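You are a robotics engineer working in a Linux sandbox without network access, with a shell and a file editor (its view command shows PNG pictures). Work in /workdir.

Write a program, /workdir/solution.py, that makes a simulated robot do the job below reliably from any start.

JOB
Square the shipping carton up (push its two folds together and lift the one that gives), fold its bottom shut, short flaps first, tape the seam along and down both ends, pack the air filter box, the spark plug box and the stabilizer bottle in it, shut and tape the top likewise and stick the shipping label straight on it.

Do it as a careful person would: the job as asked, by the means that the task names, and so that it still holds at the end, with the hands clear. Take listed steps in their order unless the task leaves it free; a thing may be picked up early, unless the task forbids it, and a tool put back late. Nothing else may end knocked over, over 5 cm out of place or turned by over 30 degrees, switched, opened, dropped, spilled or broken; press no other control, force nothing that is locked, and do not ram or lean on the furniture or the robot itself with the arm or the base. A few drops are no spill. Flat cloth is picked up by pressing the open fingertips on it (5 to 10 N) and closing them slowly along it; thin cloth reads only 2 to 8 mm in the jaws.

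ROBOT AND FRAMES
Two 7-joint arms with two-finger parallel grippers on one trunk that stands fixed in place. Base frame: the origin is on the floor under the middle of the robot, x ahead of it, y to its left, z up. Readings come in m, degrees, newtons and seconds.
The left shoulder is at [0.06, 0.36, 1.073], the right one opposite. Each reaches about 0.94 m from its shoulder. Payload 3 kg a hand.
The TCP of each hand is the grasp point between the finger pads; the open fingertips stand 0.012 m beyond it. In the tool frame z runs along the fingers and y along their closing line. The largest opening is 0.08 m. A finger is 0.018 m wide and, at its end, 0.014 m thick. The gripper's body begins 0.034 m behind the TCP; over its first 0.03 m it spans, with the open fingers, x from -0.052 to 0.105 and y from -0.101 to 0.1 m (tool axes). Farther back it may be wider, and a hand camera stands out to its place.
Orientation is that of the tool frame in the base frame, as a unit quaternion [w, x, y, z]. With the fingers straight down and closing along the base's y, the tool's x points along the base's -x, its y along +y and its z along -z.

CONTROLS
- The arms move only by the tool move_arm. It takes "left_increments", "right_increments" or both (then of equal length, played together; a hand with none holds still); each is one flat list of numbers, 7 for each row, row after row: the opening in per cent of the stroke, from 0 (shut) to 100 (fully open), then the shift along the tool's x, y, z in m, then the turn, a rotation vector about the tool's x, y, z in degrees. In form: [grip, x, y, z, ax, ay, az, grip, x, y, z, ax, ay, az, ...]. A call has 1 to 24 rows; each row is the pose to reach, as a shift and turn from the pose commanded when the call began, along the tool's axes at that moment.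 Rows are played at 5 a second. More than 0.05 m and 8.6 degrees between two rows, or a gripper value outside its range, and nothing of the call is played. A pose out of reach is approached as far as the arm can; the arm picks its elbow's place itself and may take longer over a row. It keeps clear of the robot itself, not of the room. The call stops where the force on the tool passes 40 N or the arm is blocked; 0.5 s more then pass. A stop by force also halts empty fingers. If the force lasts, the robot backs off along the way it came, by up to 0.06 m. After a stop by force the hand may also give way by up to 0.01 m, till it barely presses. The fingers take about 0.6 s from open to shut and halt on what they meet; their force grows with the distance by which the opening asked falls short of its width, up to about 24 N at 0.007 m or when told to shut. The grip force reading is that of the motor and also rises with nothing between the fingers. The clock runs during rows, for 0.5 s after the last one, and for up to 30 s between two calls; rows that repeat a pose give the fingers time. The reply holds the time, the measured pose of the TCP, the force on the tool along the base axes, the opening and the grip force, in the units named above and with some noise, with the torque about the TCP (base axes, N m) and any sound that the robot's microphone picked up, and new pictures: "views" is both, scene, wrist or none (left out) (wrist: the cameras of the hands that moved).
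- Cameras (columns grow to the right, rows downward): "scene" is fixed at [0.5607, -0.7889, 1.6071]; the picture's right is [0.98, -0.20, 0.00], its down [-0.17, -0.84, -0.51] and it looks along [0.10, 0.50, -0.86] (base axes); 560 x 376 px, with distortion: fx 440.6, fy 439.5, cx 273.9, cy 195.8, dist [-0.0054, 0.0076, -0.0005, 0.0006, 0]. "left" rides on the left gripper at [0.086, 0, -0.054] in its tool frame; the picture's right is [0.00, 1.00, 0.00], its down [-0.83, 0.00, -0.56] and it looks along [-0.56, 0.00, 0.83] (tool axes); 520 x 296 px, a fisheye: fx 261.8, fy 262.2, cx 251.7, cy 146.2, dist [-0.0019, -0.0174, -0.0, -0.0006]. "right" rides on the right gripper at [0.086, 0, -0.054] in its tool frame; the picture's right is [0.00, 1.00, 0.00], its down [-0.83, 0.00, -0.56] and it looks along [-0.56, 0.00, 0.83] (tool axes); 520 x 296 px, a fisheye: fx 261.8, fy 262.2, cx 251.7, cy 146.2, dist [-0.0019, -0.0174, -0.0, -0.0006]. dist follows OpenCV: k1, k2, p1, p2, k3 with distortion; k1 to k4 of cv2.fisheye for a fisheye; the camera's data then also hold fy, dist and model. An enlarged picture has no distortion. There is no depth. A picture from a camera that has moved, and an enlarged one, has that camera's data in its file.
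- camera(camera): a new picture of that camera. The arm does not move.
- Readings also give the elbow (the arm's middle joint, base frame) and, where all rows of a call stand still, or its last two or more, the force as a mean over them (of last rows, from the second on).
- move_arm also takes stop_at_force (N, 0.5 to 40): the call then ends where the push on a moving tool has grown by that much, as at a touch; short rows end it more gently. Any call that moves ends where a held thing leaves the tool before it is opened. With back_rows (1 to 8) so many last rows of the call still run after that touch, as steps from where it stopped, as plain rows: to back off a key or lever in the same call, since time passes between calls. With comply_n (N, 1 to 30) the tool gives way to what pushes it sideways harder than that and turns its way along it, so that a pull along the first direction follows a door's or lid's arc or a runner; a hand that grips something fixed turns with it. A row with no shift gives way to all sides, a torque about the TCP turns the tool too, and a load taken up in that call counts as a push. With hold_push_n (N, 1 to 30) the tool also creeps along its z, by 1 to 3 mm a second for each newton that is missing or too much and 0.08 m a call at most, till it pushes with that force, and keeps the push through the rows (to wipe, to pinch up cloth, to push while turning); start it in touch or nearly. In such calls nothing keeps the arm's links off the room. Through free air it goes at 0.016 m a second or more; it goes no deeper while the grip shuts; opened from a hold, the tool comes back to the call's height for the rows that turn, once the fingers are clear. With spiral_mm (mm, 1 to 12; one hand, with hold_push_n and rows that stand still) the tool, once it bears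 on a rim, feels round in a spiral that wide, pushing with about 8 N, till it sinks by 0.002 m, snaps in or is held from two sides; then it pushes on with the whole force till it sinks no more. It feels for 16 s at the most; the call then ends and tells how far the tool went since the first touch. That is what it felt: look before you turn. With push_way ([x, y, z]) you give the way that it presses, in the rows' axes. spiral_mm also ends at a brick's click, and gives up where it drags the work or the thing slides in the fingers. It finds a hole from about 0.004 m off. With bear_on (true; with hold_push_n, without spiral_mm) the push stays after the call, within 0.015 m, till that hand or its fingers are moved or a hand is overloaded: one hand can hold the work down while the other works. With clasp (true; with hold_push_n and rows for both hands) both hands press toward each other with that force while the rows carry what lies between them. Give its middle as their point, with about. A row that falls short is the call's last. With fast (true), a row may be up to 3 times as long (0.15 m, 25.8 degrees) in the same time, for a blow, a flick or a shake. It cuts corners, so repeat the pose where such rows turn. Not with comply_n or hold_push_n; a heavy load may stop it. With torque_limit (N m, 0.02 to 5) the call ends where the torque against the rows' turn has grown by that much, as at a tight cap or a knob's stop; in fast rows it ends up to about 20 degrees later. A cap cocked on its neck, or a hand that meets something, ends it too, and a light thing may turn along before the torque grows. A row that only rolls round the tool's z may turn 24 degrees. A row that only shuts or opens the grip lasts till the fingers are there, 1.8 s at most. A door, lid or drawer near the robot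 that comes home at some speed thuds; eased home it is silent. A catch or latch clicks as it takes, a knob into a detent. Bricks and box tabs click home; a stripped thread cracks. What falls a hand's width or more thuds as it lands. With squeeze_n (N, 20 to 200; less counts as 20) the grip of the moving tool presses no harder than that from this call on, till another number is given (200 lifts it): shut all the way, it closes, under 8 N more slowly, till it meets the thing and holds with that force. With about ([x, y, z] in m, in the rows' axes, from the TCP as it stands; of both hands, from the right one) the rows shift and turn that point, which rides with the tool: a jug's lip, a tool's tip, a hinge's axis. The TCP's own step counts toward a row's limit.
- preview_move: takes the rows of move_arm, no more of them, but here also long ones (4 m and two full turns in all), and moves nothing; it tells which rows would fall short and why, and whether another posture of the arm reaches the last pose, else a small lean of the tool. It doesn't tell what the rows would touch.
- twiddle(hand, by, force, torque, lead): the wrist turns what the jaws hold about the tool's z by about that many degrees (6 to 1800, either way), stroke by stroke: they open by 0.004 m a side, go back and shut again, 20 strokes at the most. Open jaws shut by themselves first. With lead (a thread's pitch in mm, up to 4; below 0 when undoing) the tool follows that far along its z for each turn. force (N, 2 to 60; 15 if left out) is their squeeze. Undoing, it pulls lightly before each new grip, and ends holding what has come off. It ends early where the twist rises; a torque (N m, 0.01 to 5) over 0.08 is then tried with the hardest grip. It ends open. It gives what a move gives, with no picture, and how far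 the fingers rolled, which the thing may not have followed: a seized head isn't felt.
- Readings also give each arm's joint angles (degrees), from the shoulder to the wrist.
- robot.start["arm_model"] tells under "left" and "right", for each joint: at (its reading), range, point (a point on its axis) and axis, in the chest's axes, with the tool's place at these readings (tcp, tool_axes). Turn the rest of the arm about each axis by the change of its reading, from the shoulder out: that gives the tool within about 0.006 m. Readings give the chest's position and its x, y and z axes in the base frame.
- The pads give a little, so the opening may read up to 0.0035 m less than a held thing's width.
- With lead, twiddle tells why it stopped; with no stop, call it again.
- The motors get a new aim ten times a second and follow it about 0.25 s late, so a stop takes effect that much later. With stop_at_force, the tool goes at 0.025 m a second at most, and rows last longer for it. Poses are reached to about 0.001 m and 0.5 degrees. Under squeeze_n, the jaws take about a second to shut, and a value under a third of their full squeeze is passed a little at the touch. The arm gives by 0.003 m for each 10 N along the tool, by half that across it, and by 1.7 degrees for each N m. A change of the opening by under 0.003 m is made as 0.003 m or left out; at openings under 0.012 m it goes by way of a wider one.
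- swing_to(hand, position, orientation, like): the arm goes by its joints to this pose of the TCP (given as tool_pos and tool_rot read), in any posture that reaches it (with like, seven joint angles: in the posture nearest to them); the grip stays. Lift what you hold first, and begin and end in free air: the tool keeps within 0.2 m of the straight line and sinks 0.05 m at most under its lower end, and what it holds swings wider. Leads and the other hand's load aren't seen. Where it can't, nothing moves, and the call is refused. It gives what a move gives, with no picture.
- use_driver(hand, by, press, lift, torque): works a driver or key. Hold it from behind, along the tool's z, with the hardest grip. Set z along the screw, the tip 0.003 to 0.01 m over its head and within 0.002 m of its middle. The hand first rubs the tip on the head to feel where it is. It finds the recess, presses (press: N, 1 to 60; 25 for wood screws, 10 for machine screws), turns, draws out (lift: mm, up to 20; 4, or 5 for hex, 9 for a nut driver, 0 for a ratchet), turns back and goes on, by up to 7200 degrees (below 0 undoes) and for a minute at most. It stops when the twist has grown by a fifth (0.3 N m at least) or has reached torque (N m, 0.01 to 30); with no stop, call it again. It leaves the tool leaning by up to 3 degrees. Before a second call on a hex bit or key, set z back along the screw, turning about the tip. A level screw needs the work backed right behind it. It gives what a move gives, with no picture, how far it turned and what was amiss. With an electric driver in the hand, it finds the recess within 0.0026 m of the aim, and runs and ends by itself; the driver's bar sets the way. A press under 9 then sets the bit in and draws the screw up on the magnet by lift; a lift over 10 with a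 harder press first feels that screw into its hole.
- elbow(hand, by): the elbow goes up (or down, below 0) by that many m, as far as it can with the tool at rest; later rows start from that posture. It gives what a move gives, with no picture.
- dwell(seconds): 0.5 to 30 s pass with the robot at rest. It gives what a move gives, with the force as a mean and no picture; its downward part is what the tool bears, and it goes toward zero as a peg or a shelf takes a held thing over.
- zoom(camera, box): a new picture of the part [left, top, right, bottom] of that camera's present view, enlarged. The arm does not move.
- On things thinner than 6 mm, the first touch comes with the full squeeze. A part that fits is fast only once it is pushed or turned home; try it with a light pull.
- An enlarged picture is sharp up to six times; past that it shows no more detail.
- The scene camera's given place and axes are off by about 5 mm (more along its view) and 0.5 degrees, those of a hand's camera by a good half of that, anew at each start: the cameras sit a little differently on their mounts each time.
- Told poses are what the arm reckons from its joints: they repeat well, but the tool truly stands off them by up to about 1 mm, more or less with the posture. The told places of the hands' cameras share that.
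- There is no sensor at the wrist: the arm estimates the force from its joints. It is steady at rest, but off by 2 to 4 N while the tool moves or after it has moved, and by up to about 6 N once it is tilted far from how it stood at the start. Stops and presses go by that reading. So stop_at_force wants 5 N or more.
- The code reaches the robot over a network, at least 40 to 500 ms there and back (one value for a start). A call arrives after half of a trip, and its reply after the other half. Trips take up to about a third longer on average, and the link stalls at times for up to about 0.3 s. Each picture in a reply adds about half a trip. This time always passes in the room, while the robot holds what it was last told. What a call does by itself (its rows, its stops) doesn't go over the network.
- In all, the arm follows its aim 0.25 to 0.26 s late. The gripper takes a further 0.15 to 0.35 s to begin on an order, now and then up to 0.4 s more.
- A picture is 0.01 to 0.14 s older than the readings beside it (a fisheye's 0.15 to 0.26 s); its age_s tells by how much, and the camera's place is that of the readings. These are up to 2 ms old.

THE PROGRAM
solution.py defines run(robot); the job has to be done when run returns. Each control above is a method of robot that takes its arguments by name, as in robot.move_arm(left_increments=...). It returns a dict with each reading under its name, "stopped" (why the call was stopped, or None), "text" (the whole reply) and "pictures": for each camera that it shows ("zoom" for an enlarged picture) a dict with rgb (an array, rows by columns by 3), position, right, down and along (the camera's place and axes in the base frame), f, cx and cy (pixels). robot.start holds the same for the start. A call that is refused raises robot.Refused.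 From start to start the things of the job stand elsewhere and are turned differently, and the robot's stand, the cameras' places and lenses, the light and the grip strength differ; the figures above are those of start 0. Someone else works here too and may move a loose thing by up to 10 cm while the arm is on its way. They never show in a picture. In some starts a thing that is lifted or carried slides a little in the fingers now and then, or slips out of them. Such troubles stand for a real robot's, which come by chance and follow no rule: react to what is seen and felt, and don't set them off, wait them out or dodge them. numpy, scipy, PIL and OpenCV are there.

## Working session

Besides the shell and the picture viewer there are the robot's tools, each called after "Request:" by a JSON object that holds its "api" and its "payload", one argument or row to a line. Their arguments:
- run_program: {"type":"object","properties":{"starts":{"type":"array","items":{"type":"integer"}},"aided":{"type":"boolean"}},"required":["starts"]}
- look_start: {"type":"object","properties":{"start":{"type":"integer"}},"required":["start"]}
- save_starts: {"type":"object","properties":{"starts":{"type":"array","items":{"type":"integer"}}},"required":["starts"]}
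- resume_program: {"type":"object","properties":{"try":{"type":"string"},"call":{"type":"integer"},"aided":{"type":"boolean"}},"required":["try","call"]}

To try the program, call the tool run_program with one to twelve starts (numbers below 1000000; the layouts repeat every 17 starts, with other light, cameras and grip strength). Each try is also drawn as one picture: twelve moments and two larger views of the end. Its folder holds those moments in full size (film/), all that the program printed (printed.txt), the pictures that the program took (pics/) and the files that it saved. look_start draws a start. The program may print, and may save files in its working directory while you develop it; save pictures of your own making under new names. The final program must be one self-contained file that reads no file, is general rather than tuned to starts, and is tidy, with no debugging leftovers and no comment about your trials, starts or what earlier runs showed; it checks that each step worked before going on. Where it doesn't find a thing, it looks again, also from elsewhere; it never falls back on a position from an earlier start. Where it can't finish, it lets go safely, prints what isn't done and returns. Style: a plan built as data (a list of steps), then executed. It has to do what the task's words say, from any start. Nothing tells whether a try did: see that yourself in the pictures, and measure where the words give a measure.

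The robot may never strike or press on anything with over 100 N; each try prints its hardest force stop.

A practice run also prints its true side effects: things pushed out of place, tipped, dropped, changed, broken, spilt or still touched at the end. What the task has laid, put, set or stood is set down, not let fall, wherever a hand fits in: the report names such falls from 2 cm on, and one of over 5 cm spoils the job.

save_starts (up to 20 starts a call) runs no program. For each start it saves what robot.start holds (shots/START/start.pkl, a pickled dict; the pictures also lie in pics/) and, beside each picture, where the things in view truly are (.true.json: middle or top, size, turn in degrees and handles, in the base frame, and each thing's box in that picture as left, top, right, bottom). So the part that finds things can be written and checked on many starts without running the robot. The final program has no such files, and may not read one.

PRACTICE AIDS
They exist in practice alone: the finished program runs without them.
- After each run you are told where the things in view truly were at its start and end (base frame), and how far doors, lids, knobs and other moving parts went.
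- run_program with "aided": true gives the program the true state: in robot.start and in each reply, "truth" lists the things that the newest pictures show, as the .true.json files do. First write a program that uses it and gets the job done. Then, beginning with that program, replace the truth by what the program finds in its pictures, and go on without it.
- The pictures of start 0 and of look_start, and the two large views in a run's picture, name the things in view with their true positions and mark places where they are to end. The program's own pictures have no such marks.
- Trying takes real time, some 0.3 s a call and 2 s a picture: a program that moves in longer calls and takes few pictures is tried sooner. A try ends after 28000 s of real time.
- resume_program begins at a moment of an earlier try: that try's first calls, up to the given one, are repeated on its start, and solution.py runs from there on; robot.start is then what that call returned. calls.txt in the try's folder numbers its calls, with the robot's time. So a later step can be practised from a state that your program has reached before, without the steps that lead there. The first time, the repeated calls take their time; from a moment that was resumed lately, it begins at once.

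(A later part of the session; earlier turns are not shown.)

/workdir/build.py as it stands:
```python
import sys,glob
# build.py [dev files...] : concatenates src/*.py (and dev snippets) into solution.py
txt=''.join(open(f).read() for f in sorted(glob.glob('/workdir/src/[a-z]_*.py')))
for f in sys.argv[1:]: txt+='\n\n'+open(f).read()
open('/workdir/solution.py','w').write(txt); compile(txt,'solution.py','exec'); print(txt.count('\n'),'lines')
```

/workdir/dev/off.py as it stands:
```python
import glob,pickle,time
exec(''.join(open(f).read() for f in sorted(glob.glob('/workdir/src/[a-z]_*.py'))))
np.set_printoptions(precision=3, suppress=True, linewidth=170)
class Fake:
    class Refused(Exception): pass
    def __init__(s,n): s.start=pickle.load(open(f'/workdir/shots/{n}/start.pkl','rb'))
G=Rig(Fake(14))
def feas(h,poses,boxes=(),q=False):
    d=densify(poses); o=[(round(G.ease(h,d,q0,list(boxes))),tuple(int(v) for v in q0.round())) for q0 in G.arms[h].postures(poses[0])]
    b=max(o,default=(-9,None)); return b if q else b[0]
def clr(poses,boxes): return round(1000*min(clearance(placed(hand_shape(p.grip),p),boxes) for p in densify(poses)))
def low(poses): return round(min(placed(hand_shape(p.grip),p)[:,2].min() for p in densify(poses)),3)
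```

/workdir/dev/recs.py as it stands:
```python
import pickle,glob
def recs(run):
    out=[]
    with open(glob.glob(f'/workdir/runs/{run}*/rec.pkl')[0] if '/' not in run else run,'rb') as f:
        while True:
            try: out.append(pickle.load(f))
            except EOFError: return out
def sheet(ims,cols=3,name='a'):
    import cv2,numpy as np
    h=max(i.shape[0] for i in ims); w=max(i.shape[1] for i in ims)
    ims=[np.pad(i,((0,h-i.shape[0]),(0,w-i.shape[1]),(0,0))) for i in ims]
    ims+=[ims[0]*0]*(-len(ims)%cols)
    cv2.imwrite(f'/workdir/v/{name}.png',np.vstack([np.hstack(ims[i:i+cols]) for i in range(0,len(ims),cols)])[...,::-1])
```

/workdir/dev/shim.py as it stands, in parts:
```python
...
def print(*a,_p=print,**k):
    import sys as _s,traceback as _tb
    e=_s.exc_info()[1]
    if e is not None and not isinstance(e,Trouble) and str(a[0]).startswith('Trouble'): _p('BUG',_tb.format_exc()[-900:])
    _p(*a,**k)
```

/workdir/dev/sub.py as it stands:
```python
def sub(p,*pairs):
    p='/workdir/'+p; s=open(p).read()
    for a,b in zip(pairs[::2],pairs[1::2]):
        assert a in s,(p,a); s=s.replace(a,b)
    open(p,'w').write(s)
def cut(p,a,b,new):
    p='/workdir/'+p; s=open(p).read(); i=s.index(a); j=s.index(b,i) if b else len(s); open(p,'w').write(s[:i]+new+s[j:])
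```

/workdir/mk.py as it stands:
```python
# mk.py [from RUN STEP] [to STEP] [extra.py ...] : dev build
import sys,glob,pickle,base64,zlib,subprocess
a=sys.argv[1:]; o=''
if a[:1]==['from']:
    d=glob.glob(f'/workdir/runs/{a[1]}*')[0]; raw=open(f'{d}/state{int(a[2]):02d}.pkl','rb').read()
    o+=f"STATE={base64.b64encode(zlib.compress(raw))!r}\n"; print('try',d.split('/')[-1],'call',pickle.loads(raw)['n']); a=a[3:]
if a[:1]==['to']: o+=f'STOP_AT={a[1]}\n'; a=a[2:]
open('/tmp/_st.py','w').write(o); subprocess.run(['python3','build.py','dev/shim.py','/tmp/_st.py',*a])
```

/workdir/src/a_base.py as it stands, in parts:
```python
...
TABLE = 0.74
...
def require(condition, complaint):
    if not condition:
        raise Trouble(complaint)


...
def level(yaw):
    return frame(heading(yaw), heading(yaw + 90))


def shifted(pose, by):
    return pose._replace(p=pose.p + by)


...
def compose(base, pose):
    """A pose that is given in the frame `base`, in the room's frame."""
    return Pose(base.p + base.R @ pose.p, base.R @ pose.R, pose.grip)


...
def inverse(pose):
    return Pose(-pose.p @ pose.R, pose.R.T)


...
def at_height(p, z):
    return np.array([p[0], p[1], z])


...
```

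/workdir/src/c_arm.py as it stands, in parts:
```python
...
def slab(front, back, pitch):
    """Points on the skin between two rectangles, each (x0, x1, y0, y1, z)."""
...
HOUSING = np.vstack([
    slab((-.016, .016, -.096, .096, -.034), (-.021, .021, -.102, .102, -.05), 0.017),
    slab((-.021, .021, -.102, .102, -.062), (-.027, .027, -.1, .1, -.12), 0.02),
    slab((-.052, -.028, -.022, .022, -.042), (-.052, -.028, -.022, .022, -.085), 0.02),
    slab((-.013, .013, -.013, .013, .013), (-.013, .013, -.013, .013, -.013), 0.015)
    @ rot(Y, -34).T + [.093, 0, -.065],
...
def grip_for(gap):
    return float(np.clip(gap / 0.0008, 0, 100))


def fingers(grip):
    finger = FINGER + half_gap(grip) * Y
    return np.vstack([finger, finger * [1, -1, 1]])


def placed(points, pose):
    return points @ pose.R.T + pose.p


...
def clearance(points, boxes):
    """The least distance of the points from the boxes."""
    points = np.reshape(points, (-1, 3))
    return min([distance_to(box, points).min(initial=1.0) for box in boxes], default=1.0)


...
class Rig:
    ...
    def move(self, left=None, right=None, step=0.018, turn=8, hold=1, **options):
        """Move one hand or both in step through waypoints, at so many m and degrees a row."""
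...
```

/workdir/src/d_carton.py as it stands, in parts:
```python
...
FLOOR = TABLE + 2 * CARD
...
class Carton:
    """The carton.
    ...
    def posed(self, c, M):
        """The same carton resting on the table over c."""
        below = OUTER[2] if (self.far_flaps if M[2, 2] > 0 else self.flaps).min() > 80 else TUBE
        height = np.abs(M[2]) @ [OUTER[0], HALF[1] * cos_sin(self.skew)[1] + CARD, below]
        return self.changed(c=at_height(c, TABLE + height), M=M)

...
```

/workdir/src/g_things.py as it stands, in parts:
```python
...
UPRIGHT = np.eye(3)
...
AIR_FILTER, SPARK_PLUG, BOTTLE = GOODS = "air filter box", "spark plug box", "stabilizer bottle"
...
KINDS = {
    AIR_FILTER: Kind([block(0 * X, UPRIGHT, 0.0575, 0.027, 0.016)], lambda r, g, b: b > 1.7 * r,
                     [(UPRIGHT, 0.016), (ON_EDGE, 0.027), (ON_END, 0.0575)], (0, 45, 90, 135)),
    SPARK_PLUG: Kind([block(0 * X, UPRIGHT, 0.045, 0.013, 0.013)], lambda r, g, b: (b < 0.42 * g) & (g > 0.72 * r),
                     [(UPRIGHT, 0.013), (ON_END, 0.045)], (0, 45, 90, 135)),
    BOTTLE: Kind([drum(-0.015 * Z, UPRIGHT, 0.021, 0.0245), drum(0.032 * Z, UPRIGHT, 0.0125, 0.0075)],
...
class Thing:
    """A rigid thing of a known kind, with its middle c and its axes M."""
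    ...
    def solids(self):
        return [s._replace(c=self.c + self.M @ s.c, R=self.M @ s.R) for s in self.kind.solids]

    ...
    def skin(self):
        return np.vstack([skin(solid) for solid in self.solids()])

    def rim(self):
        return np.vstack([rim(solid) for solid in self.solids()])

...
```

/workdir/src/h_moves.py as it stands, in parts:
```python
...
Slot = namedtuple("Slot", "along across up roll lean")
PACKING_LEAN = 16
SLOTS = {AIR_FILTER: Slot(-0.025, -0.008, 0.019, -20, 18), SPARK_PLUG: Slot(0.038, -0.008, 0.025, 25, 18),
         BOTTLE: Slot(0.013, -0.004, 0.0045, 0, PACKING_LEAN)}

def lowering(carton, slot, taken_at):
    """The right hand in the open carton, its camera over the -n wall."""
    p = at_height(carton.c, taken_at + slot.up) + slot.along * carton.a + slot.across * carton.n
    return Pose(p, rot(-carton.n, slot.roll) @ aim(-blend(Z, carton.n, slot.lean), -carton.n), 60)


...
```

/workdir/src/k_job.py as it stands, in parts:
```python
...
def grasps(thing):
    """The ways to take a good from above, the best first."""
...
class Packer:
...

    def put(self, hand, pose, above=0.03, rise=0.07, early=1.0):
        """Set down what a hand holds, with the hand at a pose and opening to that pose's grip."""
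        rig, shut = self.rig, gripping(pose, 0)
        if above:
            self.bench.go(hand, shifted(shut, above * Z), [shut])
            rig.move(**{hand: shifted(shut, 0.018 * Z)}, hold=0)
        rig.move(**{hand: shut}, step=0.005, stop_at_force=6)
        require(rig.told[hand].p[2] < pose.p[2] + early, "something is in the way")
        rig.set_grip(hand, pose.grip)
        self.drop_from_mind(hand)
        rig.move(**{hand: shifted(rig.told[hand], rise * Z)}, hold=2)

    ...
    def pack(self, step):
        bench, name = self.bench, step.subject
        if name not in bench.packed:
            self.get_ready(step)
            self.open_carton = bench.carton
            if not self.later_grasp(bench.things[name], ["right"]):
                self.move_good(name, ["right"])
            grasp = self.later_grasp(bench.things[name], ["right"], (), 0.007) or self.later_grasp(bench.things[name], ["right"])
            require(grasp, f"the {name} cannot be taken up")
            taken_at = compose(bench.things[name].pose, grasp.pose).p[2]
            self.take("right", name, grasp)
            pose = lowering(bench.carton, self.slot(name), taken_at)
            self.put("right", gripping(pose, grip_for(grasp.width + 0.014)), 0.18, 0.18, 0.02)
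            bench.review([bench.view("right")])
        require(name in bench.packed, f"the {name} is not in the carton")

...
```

View /workdir/runs/091_start35/film.png

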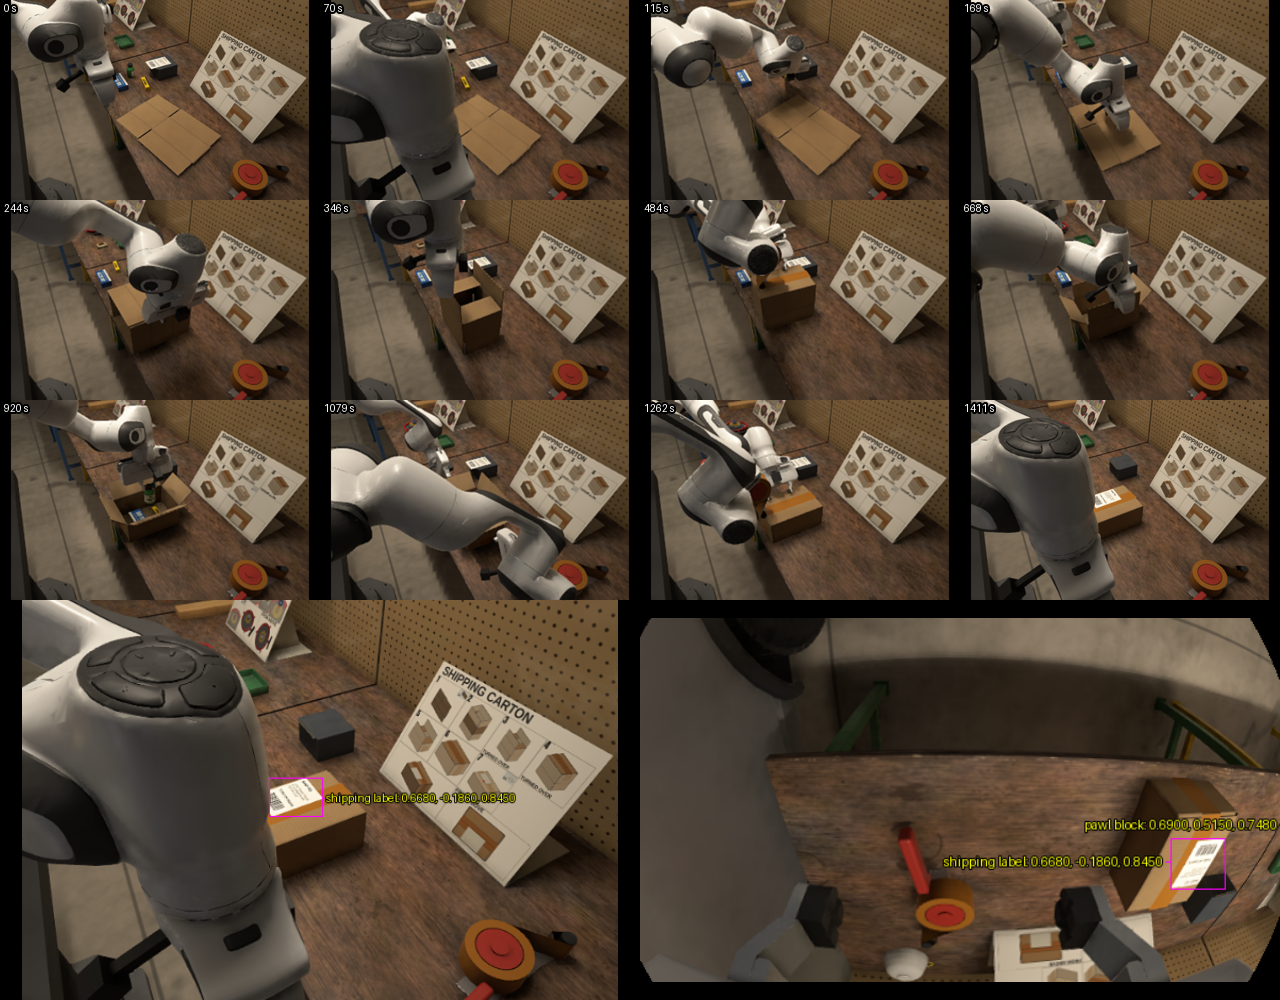

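```bash
cd /workdir && python3 - <<'E'
import cv2,numpy as np
d='runs/091_start35/pics/'
ims=[cv2.imread(d+n+'.png') for n in ('313_right','331_right','342_right','344_right','370_left','371_right','400_left','401_right','416_right')]
cv2.imwrite('v/a.png',np.vstack([np.hstack(ims[i:i+3]) for i in (0,3,6)]))
E
sed -n 272,375p runs/091_start35/calls.txt | awk '{printf "%s:%s:%s ", $1,$2,substr($4,1,4)}'
```

```text
272:759.6:came 273:761.4:move 274:763.5:move 275:766.6:move 276:768.6:move 277:771.5:move 278:772.5:move 279:774.4:move 280:776.9:move 281:778.9:move 282:779.3:came 283:784.4:move 284:788.5:move 285:792.2:move 286:792.5:came 287:794.3:move 288:796.4:move 289:799.5:move 290:801.5:move 291:805.6:move 292:809.3:move 293:811.9:move 294:813.8:move 295:816.3:move 296:819.5:move 297:819.9:came 298:825.6:move 299:826.0:came 300:827.8:move 301:829.8:move 302:832.9:move 303:835.0:move 304:840.5:move 305:843.1:move 306:844.4:move 307:847.0:move 308:851.0:move 309:854.5:move 310:855.8:move 311:856.8:move 312:858.7:move 313:861.1:move 314:863.2:move 315:867.4:move 316:871.3:move 317:874.6:move 318:875.0:came 319:878.5:move 320:878.9:came 321:882.8:move 322:886.3:move 323:886.6:came 324:887.4:came 325:892.5:move 326:898.0:move 327:898.3:came 328:900.1:move 329:902.2:move 330:905.3:move 331:907.3:move 332:912.8:move 333:915.5:move 334:916.9:move 335:919.5:move 336:923.5:move 337:927.0:move 338:928.3:move 339:929.3:move 340:931.2:move 341:933.6:move 342:935.7:move 343:940.1:move 344:944.0:move 345:945.3:move 346:948.6:move 347:948.9:came 348:952.4:move 349:952.8:came 350:956.7:move 351:960.3:move 352:960.6:came 353:961.4:came 354:966.4:move 355:971.9:move 356:973.2:move 357:973.5:came 358:975.5:move 359:977.6:move 360:980.6:move 361:982.7:move 362:988.2:move 363:990.9:move 364:992.7:move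 365:995.2:move 366:998.4:move 367:998.8:came 368:1004.1:move 369:1008.7:move 370:1010.5:move 371:1013.0:move 372:1018.1:move 373:1019.7:move 374:1022.0:move 375:1023.6:move 
```

View /workdir/v/a.png

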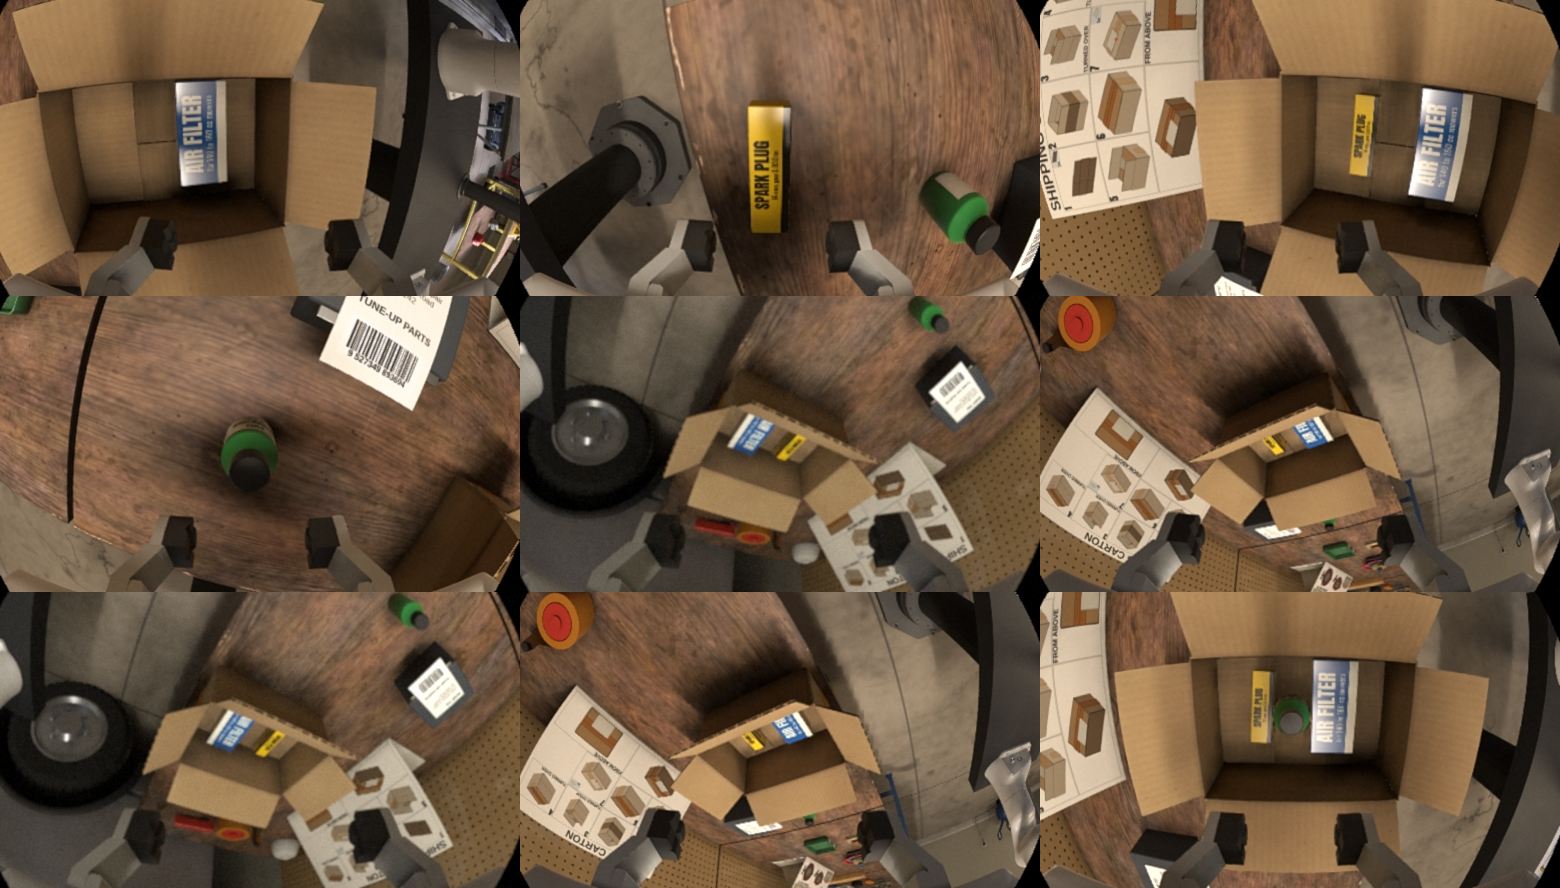

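```bash
cd /workdir && python3 mk.py to 17
```

```text
2430 lines
```

Request:
{"api": "run_program", "payload": {
  "starts": [35],
  "aided": true
}}

```text
start 35: the program ran to its end; ended at 832 s after 295 calls; force stops 0; side effects: spark plug box was let fall 2 cm into its place; picture: runs/092_start35/film.png
truly, at the start (base frame, m): shipping carton middle [0.689, -0.224, 0.742], turned -74.0 degrees; air filter box middle [0.647, 0.08, 0.756], turned 89.0 degrees; shipping carton inside top [0.647, -0.236, 0.818], turned -74.0 degrees; spark plug box middle [0.762, 0.009, 0.753], turned 80.0 degrees; stabilizer bottle middle [0.728, 0.122, 0.779], turned 100.0 degrees; shipping label middle [0.866, 0.068, 0.815], turned -92.0 degrees; shipping carton left bottom flap middle [0.598, -0.213, 0.748], turned to 0.0 degrees (shut 90.0, open 0.0); shipping carton front bottom flap middle [0.604, -0.248, 0.742], turned to 0.0 degrees (shut 90.0, open 0.0); shipping carton back bottom flap middle [0.644, -0.392, 0.751], turned to 0.0 degrees (shut 90.0, open 0.0); shipping carton left wall middle [0.68, -0.19, 0.748], turned to 2.0 degrees (shut 90.0, open 0.0); shipping carton right bottom flap middle [0.657, -0.425, 0.744], turned to -0.0 degrees (shut 90.0, open 0.0); label feeder middle [0.892, 0.067, 0.777], turned -92.0 degrees; shipping carton back wall middle [0.73, -0.368, 0.751], turned to 178.0 degrees (shut 90.0, open 0.0); shipping carton right wall middle [0.739, -0.403, 0.744], turned to 2.0 degrees (shut 90.0, open 0.0); shipping carton left top flap middle [0.762, -0.167, 0.748], turned to 0.0 degrees (shut 90.0, open 0.0); pawl block middle [0.69, 0.515, 0.748], turned -90.0 degrees
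truly, at the end (base frame, m): shipping carton middle [0.659, -0.134, 0.792], turned 0.0 degrees; air filter box middle [0.621, -0.224, 0.763], turned -90.0 degrees; spark plug box middle [0.707, -0.223, 0.76], turned -90.0 degrees; stabilizer bottle middle [0.673, -0.217, 0.783], turned -9.0 degrees; shipping label middle [0.866, 0.068, 0.815], turned -92.0 degrees; shipping carton back top flap middle [0.661, -0.316, 0.868], turned to -48.7 degrees (shut 90.0, open 0.0); shipping carton front top flap middle [0.659, -0.106, 0.869], turned to -47.2 degrees (shut 90.0, open 0.0); shipping carton right top flap middle [0.799, -0.21, 0.866], turned to -46.3 degrees (shut 90.0, open 0.0); shipping carton left top flap middle [0.521, -0.212, 0.866], turned to -45.4 degrees (shut 90.0, open 0.0); shipping carton back wall middle [0.661, -0.288, 0.792], turned to 90.5 degrees (shut 90.0, open 0.0); shipping carton right wall middle [0.772, -0.21, 0.792], turned to 89.5 degrees (shut 90.0, open 0.0); shipping carton left wall middle [0.548, -0.211, 0.792], turned to 89.5 degrees (shut 90.0, open 0.0); shipping carton back bottom flap middle [0.661, -0.249, 0.742], turned to 90.2 degrees (shut 90.0, open 0.0); shipping carton right bottom flap middle [0.734, -0.211, 0.746], turned to 89.9 degrees (shut 90.0, open 0.0); shipping carton front bottom flap middle [0.659, -0.172, 0.742], turned to 90.1 degrees (shut 90.0, open 0.0); shipping carton left bottom flap middle [0.586, -0.211, 0.746], turned to 89.9 degrees (shut 90.0, open 0.0)
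truly, parts that move: shipping carton left bottom flap turns from 90 (shut) to 0 (open) degrees: 0 at the start, 0 to 140.8 on the way, 89.9 at the end; shipping carton front bottom flap turns from 90 (shut) to 0 (open) degrees: 0 at the start, -1.1 to 90.3 on the way, 90.1 at the end; shipping carton back bottom flap turns from 90 (shut) to 0 (open) degrees: 0 at the start, 0 to 90.3 on the way, 90.2 at the end; shipping carton left wall turns from 90 (shut) to 0 (open) degrees: 2 at the start, 2 to 134.9 on the way, 89.5 at the end; shipping carton right bottom flap turns from 90 (shut) to 0 (open) degrees: -0 at the start, -0 to 143.1 on the way, 89.9 at the end; shipping carton back wall turns from 90 (shut) to 0 (open) degrees: 178 at the start, 45.1 to 178 on the way, 90.5 at the end; shipping carton right wall turns from 90 (shut) to 0 (open) degrees: 2 at the start, 2 to 134.9 on the way, 89.5 at the end; shipping carton left top flap turns from 90 (shut) to 0 (open) degrees: 0 at the start, -83.8 to 0 on the way, -45.4 at the end
```

```bash
cd /workdir && awk '/== 1 /{f=1} /== 3 /{f=0} /== 14/{f=1} f' runs/092_start35/log.txt | cut -c1-210; n=$(grep "== 14" runs/092_start35/log.txt | sed -E 's/\[([0-9]+) .*/\1/'); awk -v n=$n '$1>n' runs/092_start35/trace.txt | cut -d'|' -f1,3 | cut -c1-75
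```

```text
[16 39s] == 1 clear a place to work  cpu15
[16 39s]    take left air filter box
[18 74s]    confirm True 1.12 moved[ 1.9 -0.1  0. ] air filter box c[0.6487 0.0793 0.756 ] yaw90 ERR[ 1.7 -0.7  0. ] tyaw89.0 tilt0
[22 83s]    taken gap 52.6 16.2
[28 94s]    sought  air filter box c[0.5868 0.1501 0.756 ] yaw89 ERR[ 0.8 -0.9  0. ] tyaw89.0 tilt0
[28 94s]    take right spark plug box
[30 106s]    confirm True 0.86 moved[1.6 0.3 0. ] spark plug box c[0.7625 0.0096 0.753 ] yaw80 ERR[0.5 0.6 0. ] tyaw80.0 tilt0
[34 116s]    taken gap 25.2 17.5
[41 132s]    sought  spark plug box c[0.6858 0.2251 0.753 ] yaw80 ERR[-0.2  0.1  0. ] tyaw81.0 tilt0
[41 132s] == 2 lay the flat carton straight  cpu41
[49 154s]    look [0.72] 0.72 1 c[ 0.6639 -0.2533  0.7461] a[ 0.03 -1.    0.  ] yaw-88.0 u[-1. -0.  0.] skew2 fl[0. 0. 0. 0.] ERR[ 0.4 -0.3 -0.1] max0.9 tyaw-88.0 tilt0 bbf=0 btf=0 bw=178 fbf=0 lbf=0 ltf=0 lw=2
[239 689s] == 14 pack the air filter box  cpu61
[239 689s]    take right air filter box
[245 705s]    confirm True 1.11 moved[-1.9  0.8  0. ] air filter box c[0.5849 0.1509 0.756 ] yaw89 ERR[-1.1 -0.1  0. ] tyaw89.0 tilt0
[249 715s]    taken gap 52.6 16.0
[256 733s]    sought PACKED air filter box c[ 0.6192 -0.2233  0.7626] yaw90 ERR[-1.8  0.7 -0.4] tyaw-90.0 tilt0
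[256 733s] == 15 pack the spark plug box  cpu63
[256 733s]    take left spark plug box
[258 740s]    confirm True 1.24 moved[ 0.9 -1.1  0. ] spark plug box c[0.6866 0.224  0.753 ] yaw80 ERR[ 0.6 -1.   0. ] tyaw81.0 tilt0
[262 749s]    taken gap 25.2 18.0
[268 759s]    sought  spark plug box c[0.5859 0.1749 0.753 ] yaw80 ERR[ 0.9 -1.1  0. ] tyaw81.0 tilt0
[268 759s]    take right spark plug box
[272 772s]    confirm True 1.38 moved[-1.   0.8  0. ] spark plug box c[0.5848 0.1758 0.753 ] yaw80 ERR[-0.2 -0.2  0. ] tyaw81.0 tilt0
[276 782s]    taken gap 25.2 18.3
[283 800s]    sought PACKED spark plug box c[ 0.7112 -0.223   0.7596] yaw89 ERR[ 6.2 -0.  -0.4] tyaw-90.0 tilt0
[283 800s] == 16 pack the stabilizer bottle  cpu65
[283 800s]    take right stabilizer bottle
[285 806s]    confirm True 1.15 moved[0.2 0.1 0. ] stabilizer bottle c[0.7286 0.1224 0.7795] yaw-15 ERR[0.6 0.4 0.5] tyaw100.0 tilt0
[289 816s]    taken gap 25.2 15.9
[295 831s]    sought PACKED stabilizer bottle c[ 0.6727 -0.2177  0.7861] yaw-5 ERR[-0.3 -0.7  3.1] tyaw-9.0 tilt0
[295 831s] == 17 raise the long top flaps  cpu66
240 695.7 move | r [ 0.5354 -0.4252  1.0903] F[ 1 -1  2] g80.0/0 q[-13 -14 
241 697.0 move | r [ 0.5353 -0.4252  1.0903] F[ 1 -1  1] g80.0/0 q[-13 -14 
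242 700.6 move | r [ 0.5648 -0.0966  0.9647] F[ 0 -1  1] g80.0/0 q[  2   9 
243 704.0 move | r [0.5869 0.1499 0.8414] F[ 0 -1  2] g80.0/0 q[ 49  45  -7
244 705.3 move | r [0.5874 0.1494 0.8444] F[ 0 -1  2] g80.0/0 q[ 49  44  -8
245 705.3 came | r [0.5874 0.1494 0.8444] F[ 0 -1  2] g80.0/0 q[ 49  44  -8
246 707.6 move | r [0.5852 0.1503 0.7996] F[0 0 2] g80.0/0 q[ 48  49  -6  8
247 709.6 move | r [0.585  0.1503 0.7738] F[ 1 -2  3] g80.0/0 q[ 48  52  -6
248 712.7 move | r [0.585  0.1503 0.7739] F[ 1 -2  3] g52.6/16 q[ 48  52  -
249 714.8 move | r [0.5847 0.1507 0.8337] F[ 1 -2  1] g52.6/16 q[ 49  45  -
250 719.1 move | r [ 0.6089 -0.0345  0.9637] F[0 0 1] g52.6/16 q[32 27 -2 9
251 723.2 move | r [ 0.6332 -0.2198  0.9737] F[ 1 -1 -1] g52.6/16 q[ 16  27
252 725.9 move | r [ 0.6343 -0.2202  0.8119] F[ 2 -1  1] g52.6/17 q[ 16  41
253 727.7 move | r [ 0.6343 -0.2204  0.7932] F[ 1 -1  0] g52.6/16 q[ 16  43
254 730.2 move | r [ 0.6342 -0.2204  0.7936] F[ 0 -2  1] g67.6/0 q[ 16  43 
255 733.4 move | r [ 0.6331 -0.2198  0.9741] F[ 0 -2  1] g67.6/0 q[ 15  27 
256 733.4 came | r [ 0.6331 -0.2198  0.9741] F[ 0 -2  1] g67.6/0 q[ 15  27 
257 739.7 move | r [ 0.6334 -0.2195  0.9737] F[ 0 -2  1] g67.6/0 q[ 15  27 
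258 739.7 came | r [ 0.6334 -0.2195  0.9737] F[ 0 -2  1] g67.6/0 q[ 15  27 
259 741.9 move | r [ 0.6334 -0.2197  0.9738] F[ 0 -2  1] g67.6/0 q[ 15  27 
260 744.0 move | r [ 0.6334 -0.2197  0.9738] F[ 0 -2  1] g67.6/0 q[ 15  27 
261 747.0 move | r [ 0.6334 -0.2197  0.9737] F[ 0 -2  1] g67.6/0 q[ 15  27 
262 749.1 move | r [ 0.6334 -0.2197  0.9737] F[ 0 -2  1] g67.6/0 q[ 15  27 
263 752.0 move | r [ 0.6334 -0.2197  0.9737] F[ 0 -3  0] g67.6/0 q[ 15  27 
264 753.0 move | r [ 0.6333 -0.2197  0.9737] F[ 0 -2  0] g67.6/0 q[ 15  27 
265 754.9 move | r [ 0.6334 -0.2197  0.9738] F[ 0 -3  0] g67.6/0 q[ 15  27 
266 757.4 move | r [ 0.6334 -0.2197  0.9737] F[ 0 -3  0] g67.6/0 q[ 15  27 
267 759.4 move | r [ 0.6333 -0.2197  0.9737] F[ 0 -2  0] g67.6/0 q[ 15  27 
268 759.4 came | r [ 0.6333 -0.2197  0.9737] F[ 0 -2  0] g67.6/0 q[ 15  27 
269 764.9 move | r [ 0.6333 -0.22    0.9737] F[ 0 -1  0] g67.6/0 q[ 15  27 
270 768.9 move | r [0.6046 0.0199 0.9275] F[ 1 -2  1] g50.0/0 q[  12   33  
271 772.5 move | r [0.5859 0.1745 0.8378] F[ 0 -1  1] g50.0/0 q[  15   54  
272 772.5 came | r [0.5859 0.1745 0.8378] F[ 0 -1  1] g50.0/0 q[  15   54  
273 774.8 move | r [0.5848 0.1751 0.7935] F[ 1 -1  1] g50.0/0 q[  16   59  
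274 776.8 move | r [0.585  0.1746 0.768 ] F[1 0 1] g50.0/0 q[  17   62   33
275 779.9 move | r [0.5851 0.1746 0.7682] F[ 1 -1  1] g25.2/18 q[  17   62 
276 782.0 move | r [0.5848 0.175  0.8279] F[-1 -1  1] g25.2/18 q[  15   56 
277 786.1 move | r [ 0.6447 -0.039   0.9486] F[0 0 1] g25.2/18 q[  16   24 
278 789.7 move | r [ 0.6964 -0.2198  0.9743] F[1 0 1] g25.2/18 q[ 22  18  -
279 792.5 move | r [ 0.6975 -0.2201  0.8117] F[1 1 1] g25.2/18 q[ 27  37 -1
280 794.4 move | r [ 0.6975 -0.2201  0.7941] F[1 0 0] g25.2/18 q[ 27  40 -1
281 796.9 move | r [ 0.6975 -0.22    0.7942] F[1 0 0] g40.2/0 q[ 27  40 -15
282 800.1 move | r [ 0.6962 -0.2197  0.9741] F[-1  1  1] g40.2/0 q[ 23  18 
283 800.1 came | r [ 0.6962 -0.2197  0.9741] F[-1  1  1] g40.2/0 q[ 23  18 
284 806.3 move | r [0.7283 0.1209 0.8901] F[1 0 2] g49.2/0 q[  22   59   24
285 806.3 came | r [0.7283 0.1209 0.8901] F[1 0 2] g49.2/0 q[  22   59   24
286 808.5 move | r [0.7282 0.1217 0.8447] F[ 0 -1  1] g49.2/0 q[  23   63  
287 810.6 move | r [0.7282 0.122  0.8198] F[ 1 -1  2] g49.2/0 q[  24   66  
288 813.8 move | r [0.7283 0.1218 0.82  ] F[ 1 -1  2] g25.2/16 q[  24   66 
289 815.9 move | r [0.7283 0.1215 0.8802] F[ 1 -2  1] g25.2/16 q[  22   60 
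290 821.2 move | r [ 0.6714 -0.2158  1.0044] F[0 0 0] g25.2/16 q[ 11  20   
291 823.9 move | r [ 0.6718 -0.2162  0.8428] F[ 1 -1  0] g25.2/16 q[ 12  34
292 825.7 move | r [ 0.6718 -0.2158  0.824 ] F[ 1 -2  0] g25.2/16 q[ 14  36
293 828.0 move | r [ 0.6718 -0.2158  0.8242] F[ 1 -2  1] g39.2/0 q[ 14  36 
294 831.3 move | r [ 0.671  -0.2156  1.004 ] F[3 0 0] g39.2/0 q[ 12  20   5
295 831.3 came | r [ 0.671  -0.2156  1.004 ] F[3 0 0] g39.2/0 q[ 12  20   5
```

```bash
cd /workdir && cat > /tmp/s1.py <<'E'
exec(open('/workdir/dev/per.py').read())
K=Carton([0.66,-0.22,0],level(0),(-43,-43,-46,-46),(90,)*4); K=K.posed(K.c,K.M)
S=K.solids()
fine=np.vstack([slab((-.016, .016, -.096, .096, -.034), (-.021, .021, -.102, .102, -.05), 0.005),slab((-.021, .021, -.102, .102, -.062), (-.027, .027, -.1, .1, -.12), 0.008),HOUSING])
def test(name,slot,extra=()):
    t=Thing(name,[0,0,TABLE+KINDS[name].stances[0][1]],UPRIGHT); g=next(g for g in grasps(t) if g.packs)
    at=compose(t.pose,g.pose).p[2]; pose=lowering(K,slot,at)
    H=np.vstack([fine,fingers(grip_for(g.width+0.014))])
    c=min(clearance(placed(H,shifted(pose,u*Z)),S+list(extra)) for u in (0,0.02,0.05))
    th=compose(pose,inverse(g.pose)); T=Thing(name,th.p,th.R)
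    return c,T.c[2]-FLOOR-KINDS[name].stances[0][1],T.skin()[:,2].min()-FLOOR,(T.c-K.c)[:2],clearance(T.rim(),S[:8])
for n in (AIR_FILTER,SPARK_PLUG):
    ex=Thing(AIR_FILTER,at_height(K.c+[-0.039,-0.012,0],FLOOR+0.016),level(90)).solids()*(n==SPARK_PLUG)
    print(n,SLOTS[n],[np.round(np.multiply(x,1000),1) for x in test(n,SLOTS[n],ex)])
for n,alongs,rolls in (AIR_FILTER,(-0.03,-0.035,-0.04),(-20,-24,-28)),(SPARK_PLUG,(0.044,0.05,0.055),(18,22,25,28)):
    ex=Thing(AIR_FILTER,at_height(K.c+[-0.05,-0.012,0],FLOOR+0.016),level(90)).solids()*(n==SPARK_PLUG)
    for al in alongs:
        for roll in rolls:
            best=[]
            for up in np.arange(0.014,0.032,0.002):
                r=max(((test(n,s:=Slot(al,ac,up,roll,le),ex),s) for ac in (-0.012,-0.008,-0.004,0) for le in (16,18,21,24)),key=lambda x:min(x[0][0],x[0][4]))
                if min(r[0][0],r[0][4])>0.004: print(n[:3],np.round(r[1],3),[np.round(np.multiply(x,1000),1) for x in r[0]]); break
E
time python3 /tmp/s1.py
```

```text
air filter box Slot(along=-0.025, across=-0.008, up=0.019, roll=-20, lean=18) [np.float64(3.8), np.float64(13.5), np.float64(3.3), array([-31.2,  -8.6]), np.float64(8.3)]
spark plug box Slot(along=0.038, across=-0.008, up=0.025, roll=25, lean=18) [np.float64(-1.3), np.float64(19.8), np.float64(14.1), array([44.3, -8.5]), np.float64(21.1)]
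air [ -0.03    0.      0.018 -20.     16.   ] [np.float64(4.3), np.float64(12.5), np.float64(4.2), array([-36.2,   0. ]), np.float64(17.5)]
air [ -0.03    0.      0.022 -24.     16.   ] [np.float64(4.8), np.float64(17.0), np.float64(7.4), array([-37.3,   0. ]), np.float64(17.5)]
air [ -0.03   -0.008   0.026 -28.     18.   ] [np.float64(4.3), np.float64(21.5), np.float64(9.0), array([-38.4,  -8.6]), np.float64(8.3)]
air [ -0.035   0.      0.02  -20.     16.   ] [np.float64(5.2), np.float64(14.5), np.float64(6.2), array([-41.2,   0. ]), np.float64(17.5)]
air [ -0.035   0.      0.022 -24.     16.   ] [np.float64(4.8), np.float64(17.0), np.float64(7.4), array([-42.3,   0. ]), np.float64(17.5)]
air [ -0.035   0.      0.026 -28.     16.   ] [np.float64(5.2), np.float64(21.5), np.float64(10.7), array([-43.5,   0. ]), np.float64(17.5)]
air [ -0.04   -0.004   0.024 -20.     16.   ] [np.float64(4.3), np.float64(18.5), np.float64(10.2), array([-46.2,  -4. ]), np.float64(13.5)]
air [ -0.04    0.      0.022 -24.     16.   ] [np.float64(4.8), np.float64(17.0), np.float64(7.4), array([-47.3,   0. ]), np.float64(17.5)]
air [ -0.04    0.      0.026 -28.     16.   ] [np.float64(5.2), np.float64(21.5), np.float64(10.7), array([-48.5,   0. ]), np.float64(17.5)]
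spa [ 0.044 -0.004  0.03  22.    16.   ] [np.float64(4.8), np.float64(24.5), np.float64(20.6), array([49.6, -4. ]), np.float64(26.0)]
spa [ 0.044  0.     0.03  25.    16.   ] [np.float64(4.5), np.float64(24.8), np.float64(20.5), array([50.3,  0. ]), np.float64(30.0)]
spa [ 0.05  0.    0.03 25.   16.  ] [np.float64(4.5), np.float64(24.8), np.float64(20.5), array([56.3,  0. ]), np.float64(30.0)]
real	0m35.973s
user	0m33.025s
sys	0m0.137s
```

```bash
cd /workdir && python3 - <<'E'
src=open('/tmp/s1.py').read().split("for n in (AIR_FILTER")[0]; exec(src)
ex=Thing(AIR_FILTER,at_height(K.c+[-0.049,-0.004,0],FLOOR+0.016),level(90)).solids()
def parts(slot,name=SPARK_PLUG):
    t=Thing(name,[0,0,TABLE+KINDS[name].stances[0][1]],UPRIGHT); g=next(g for g in grasps(t) if g.packs)
    pose=lowering(K,slot,compose(t.pose,g.pose).p[2]); H=np.vstack([fine,fingers(grip_for(g.width+0.014))])
    P=np.vstack([placed(H,shifted(pose,u*Z)) for u in (0,.02,.05)])
    return [round(clearance(P,b)*1000,1) for b in ([S[0],S[4]],[S[1],S[5]],[S[2],S[6]],[S[3],S[7]],ex)]
print('-a +a -n +n airfilter')
print(SLOTS[SPARK_PLUG],parts(SLOTS[SPARK_PLUG]))
for al in (0.038,0.042,0.046):
  for roll in (19,21,23):
    for ac,le in ((-0.004,17),(-0.008,19)):
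        s=Slot(al,ac,0.024,roll,le); print(tuple(s),parts(s))
for s in Slot(-0.035,0,0.02,-20,16),Slot(-0.035,-0.003,0.02,-21,16),Slot(-0.036,-0.002,0.021,-22,16): print(s,parts(s,AIR_FILTER)[:4])
E
```

```text
-a +a -n +n airfilter
Slot(along=0.038, across=-0.008, up=0.025, roll=25, lean=18) [np.float64(14.0), np.float64(10.1), np.float64(1.2), np.float64(7.3), np.float64(-1.3)]
(0.038, -0.004, 0.024, 19, 17) [np.float64(23.6), np.float64(-0.5), np.float64(4.5), np.float64(6.0), np.float64(8.5)]
(0.038, -0.008, 0.024, 19, 19) [np.float64(23.6), np.float64(-1.3), np.float64(5.3), np.float64(6.5), np.float64(7.6)]
(0.038, -0.004, 0.024, 21, 17) [np.float64(20.5), np.float64(3.0), np.float64(3.5), np.float64(5.3), np.float64(5.0)]
(0.038, -0.008, 0.024, 21, 19) [np.float64(20.5), np.float64(2.2), np.float64(4.4), np.float64(6.2), np.float64(4.1)]
(0.038, -0.004, 0.024, 23, 17) [np.float64(17.0), np.float64(6.4), np.float64(2.5), np.float64(4.7), np.float64(1.5)]
(0.038, -0.008, 0.024, 23, 19) [np.float64(17.0), np.float64(5.6), np.float64(3.3), np.float64(6.2), np.float64(0.7)]
(0.042, -0.004, 0.024, 19, 17) [np.float64(27.4), np.float64(-1.1), np.float64(4.5), np.float64(6.0), np.float64(8.5)]
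(0.042, -0.008, 0.024, 19, 19) [np.float64(27.4), np.float64(-1.6), np.float64(5.3), np.float64(6.5), np.float64(7.6)]
(0.042, -0.004, 0.024, 21, 17) [np.float64(24.2), np.float64(0.0), np.float64(3.5), np.float64(5.3), np.float64(5.0)]
(0.042, -0.008, 0.024, 21, 19) [np.float64(24.2), np.float64(-0.8), np.float64(4.4), np.float64(6.2), np.float64(4.1)]
(0.042, -0.004, 0.024, 23, 17) [np.float64(20.8), np.float64(3.5), np.float64(2.5), np.float64(4.7), np.float64(1.5)]
(0.042, -0.008, 0.024, 23, 19) [np.float64(20.8), np.float64(2.7), np.float64(3.3), np.float64(6.2), np.float64(0.7)]
(0.046, -0.004, 0.024, 19, 17) [np.float64(31.2), np.float64(-1.6), np.float64(4.5), np.float64(6.0), np.float64(8.5)]
(0.046, -0.008, 0.024, 19, 19) [np.float64(31.2), np.float64(-1.4), np.float64(5.3), np.float64(6.5), np.float64(7.6)]
(0.046, -0.004, 0.024, 21, 17) [np.float64(28.0), np.float64(-1.6), np.float64(3.5), np.float64(5.3), np.float64(5.0)]
(0.046, -0.008, 0.024, 21, 19) [np.float64(28.0), np.float64(-1.5), np.float64(4.4), np.float64(6.2), np.float64(4.1)]
(0.046, -0.004, 0.024, 23, 17) [np.float64(24.5), np.float64(0.6), np.float64(2.5), np.float64(4.7), np.float64(1.5)]
(0.046, -0.008, 0.024, 23, 19) [np.float64(24.5), np.float64(-0.3), np.float64(3.3), np.float64(6.2), np.float64(0.7)]
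Slot(along=-0.035, across=0, up=0.02, roll=-20, lean=16) [np.float64(5.2), np.float64(19.8), np.float64(6.4), np.float64(5.5)]
Slot(along=-0.035, across=-0.003, up=0.02, roll=-21, lean=16) [np.float64(6.9), np.float64(18.2), np.float64(3.9), np.float64(7.2)]
Slot(along=-0.036, across=-0.002, up=0.021, roll=-22, lean=16) [np.float64(8.6), np.float64(17.9), np.float64(4.8), np.float64(6.7)]
```

```bash
cd /workdir && cat > /tmp/e2.py <<'E'
exec(open('dev/sub.py').read())
sub('src/h_moves.py','Slot(-0.025, -0.008, 0.019, -20, 18)','Slot(-0.036, -0.002, 0.021, -22, 16)','Slot(0.038, -0.008, 0.025, 25, 18)','Slot(0.041, -0.004, 0.0245, 23, 17)','Slot(0.013, -0.004, 0.0045, 0, PACKING_LEAN)','Slot(0.006, -0.004, 0.0045, 0, PACKING_LEAN)')
sub('src/k_job.py','above=0.03, rise=0.07, early=1.0):','above=0.03, rise=0.07, among_others=False):',
 'rig.move(**{hand: shifted(shut, 0.018 * Z)}, hold=0)','rig.move(**{hand: shifted(shut, (0.04 if among_others else 0.018) * Z)}, hold=0)',
 'require(rig.told[hand].p[2] < pose.p[2] + early, "something is in the way")','require(not among_others or rig.told[hand].p[2] < pose.p[2] + 0.02, "something is in the way")',
 '0.18, 0.18, 0.02)','0.18, 0.18, among_others=True)')
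E
python3 /tmp/e2.py && python3 mk.py
```

```text
2429 lines
```

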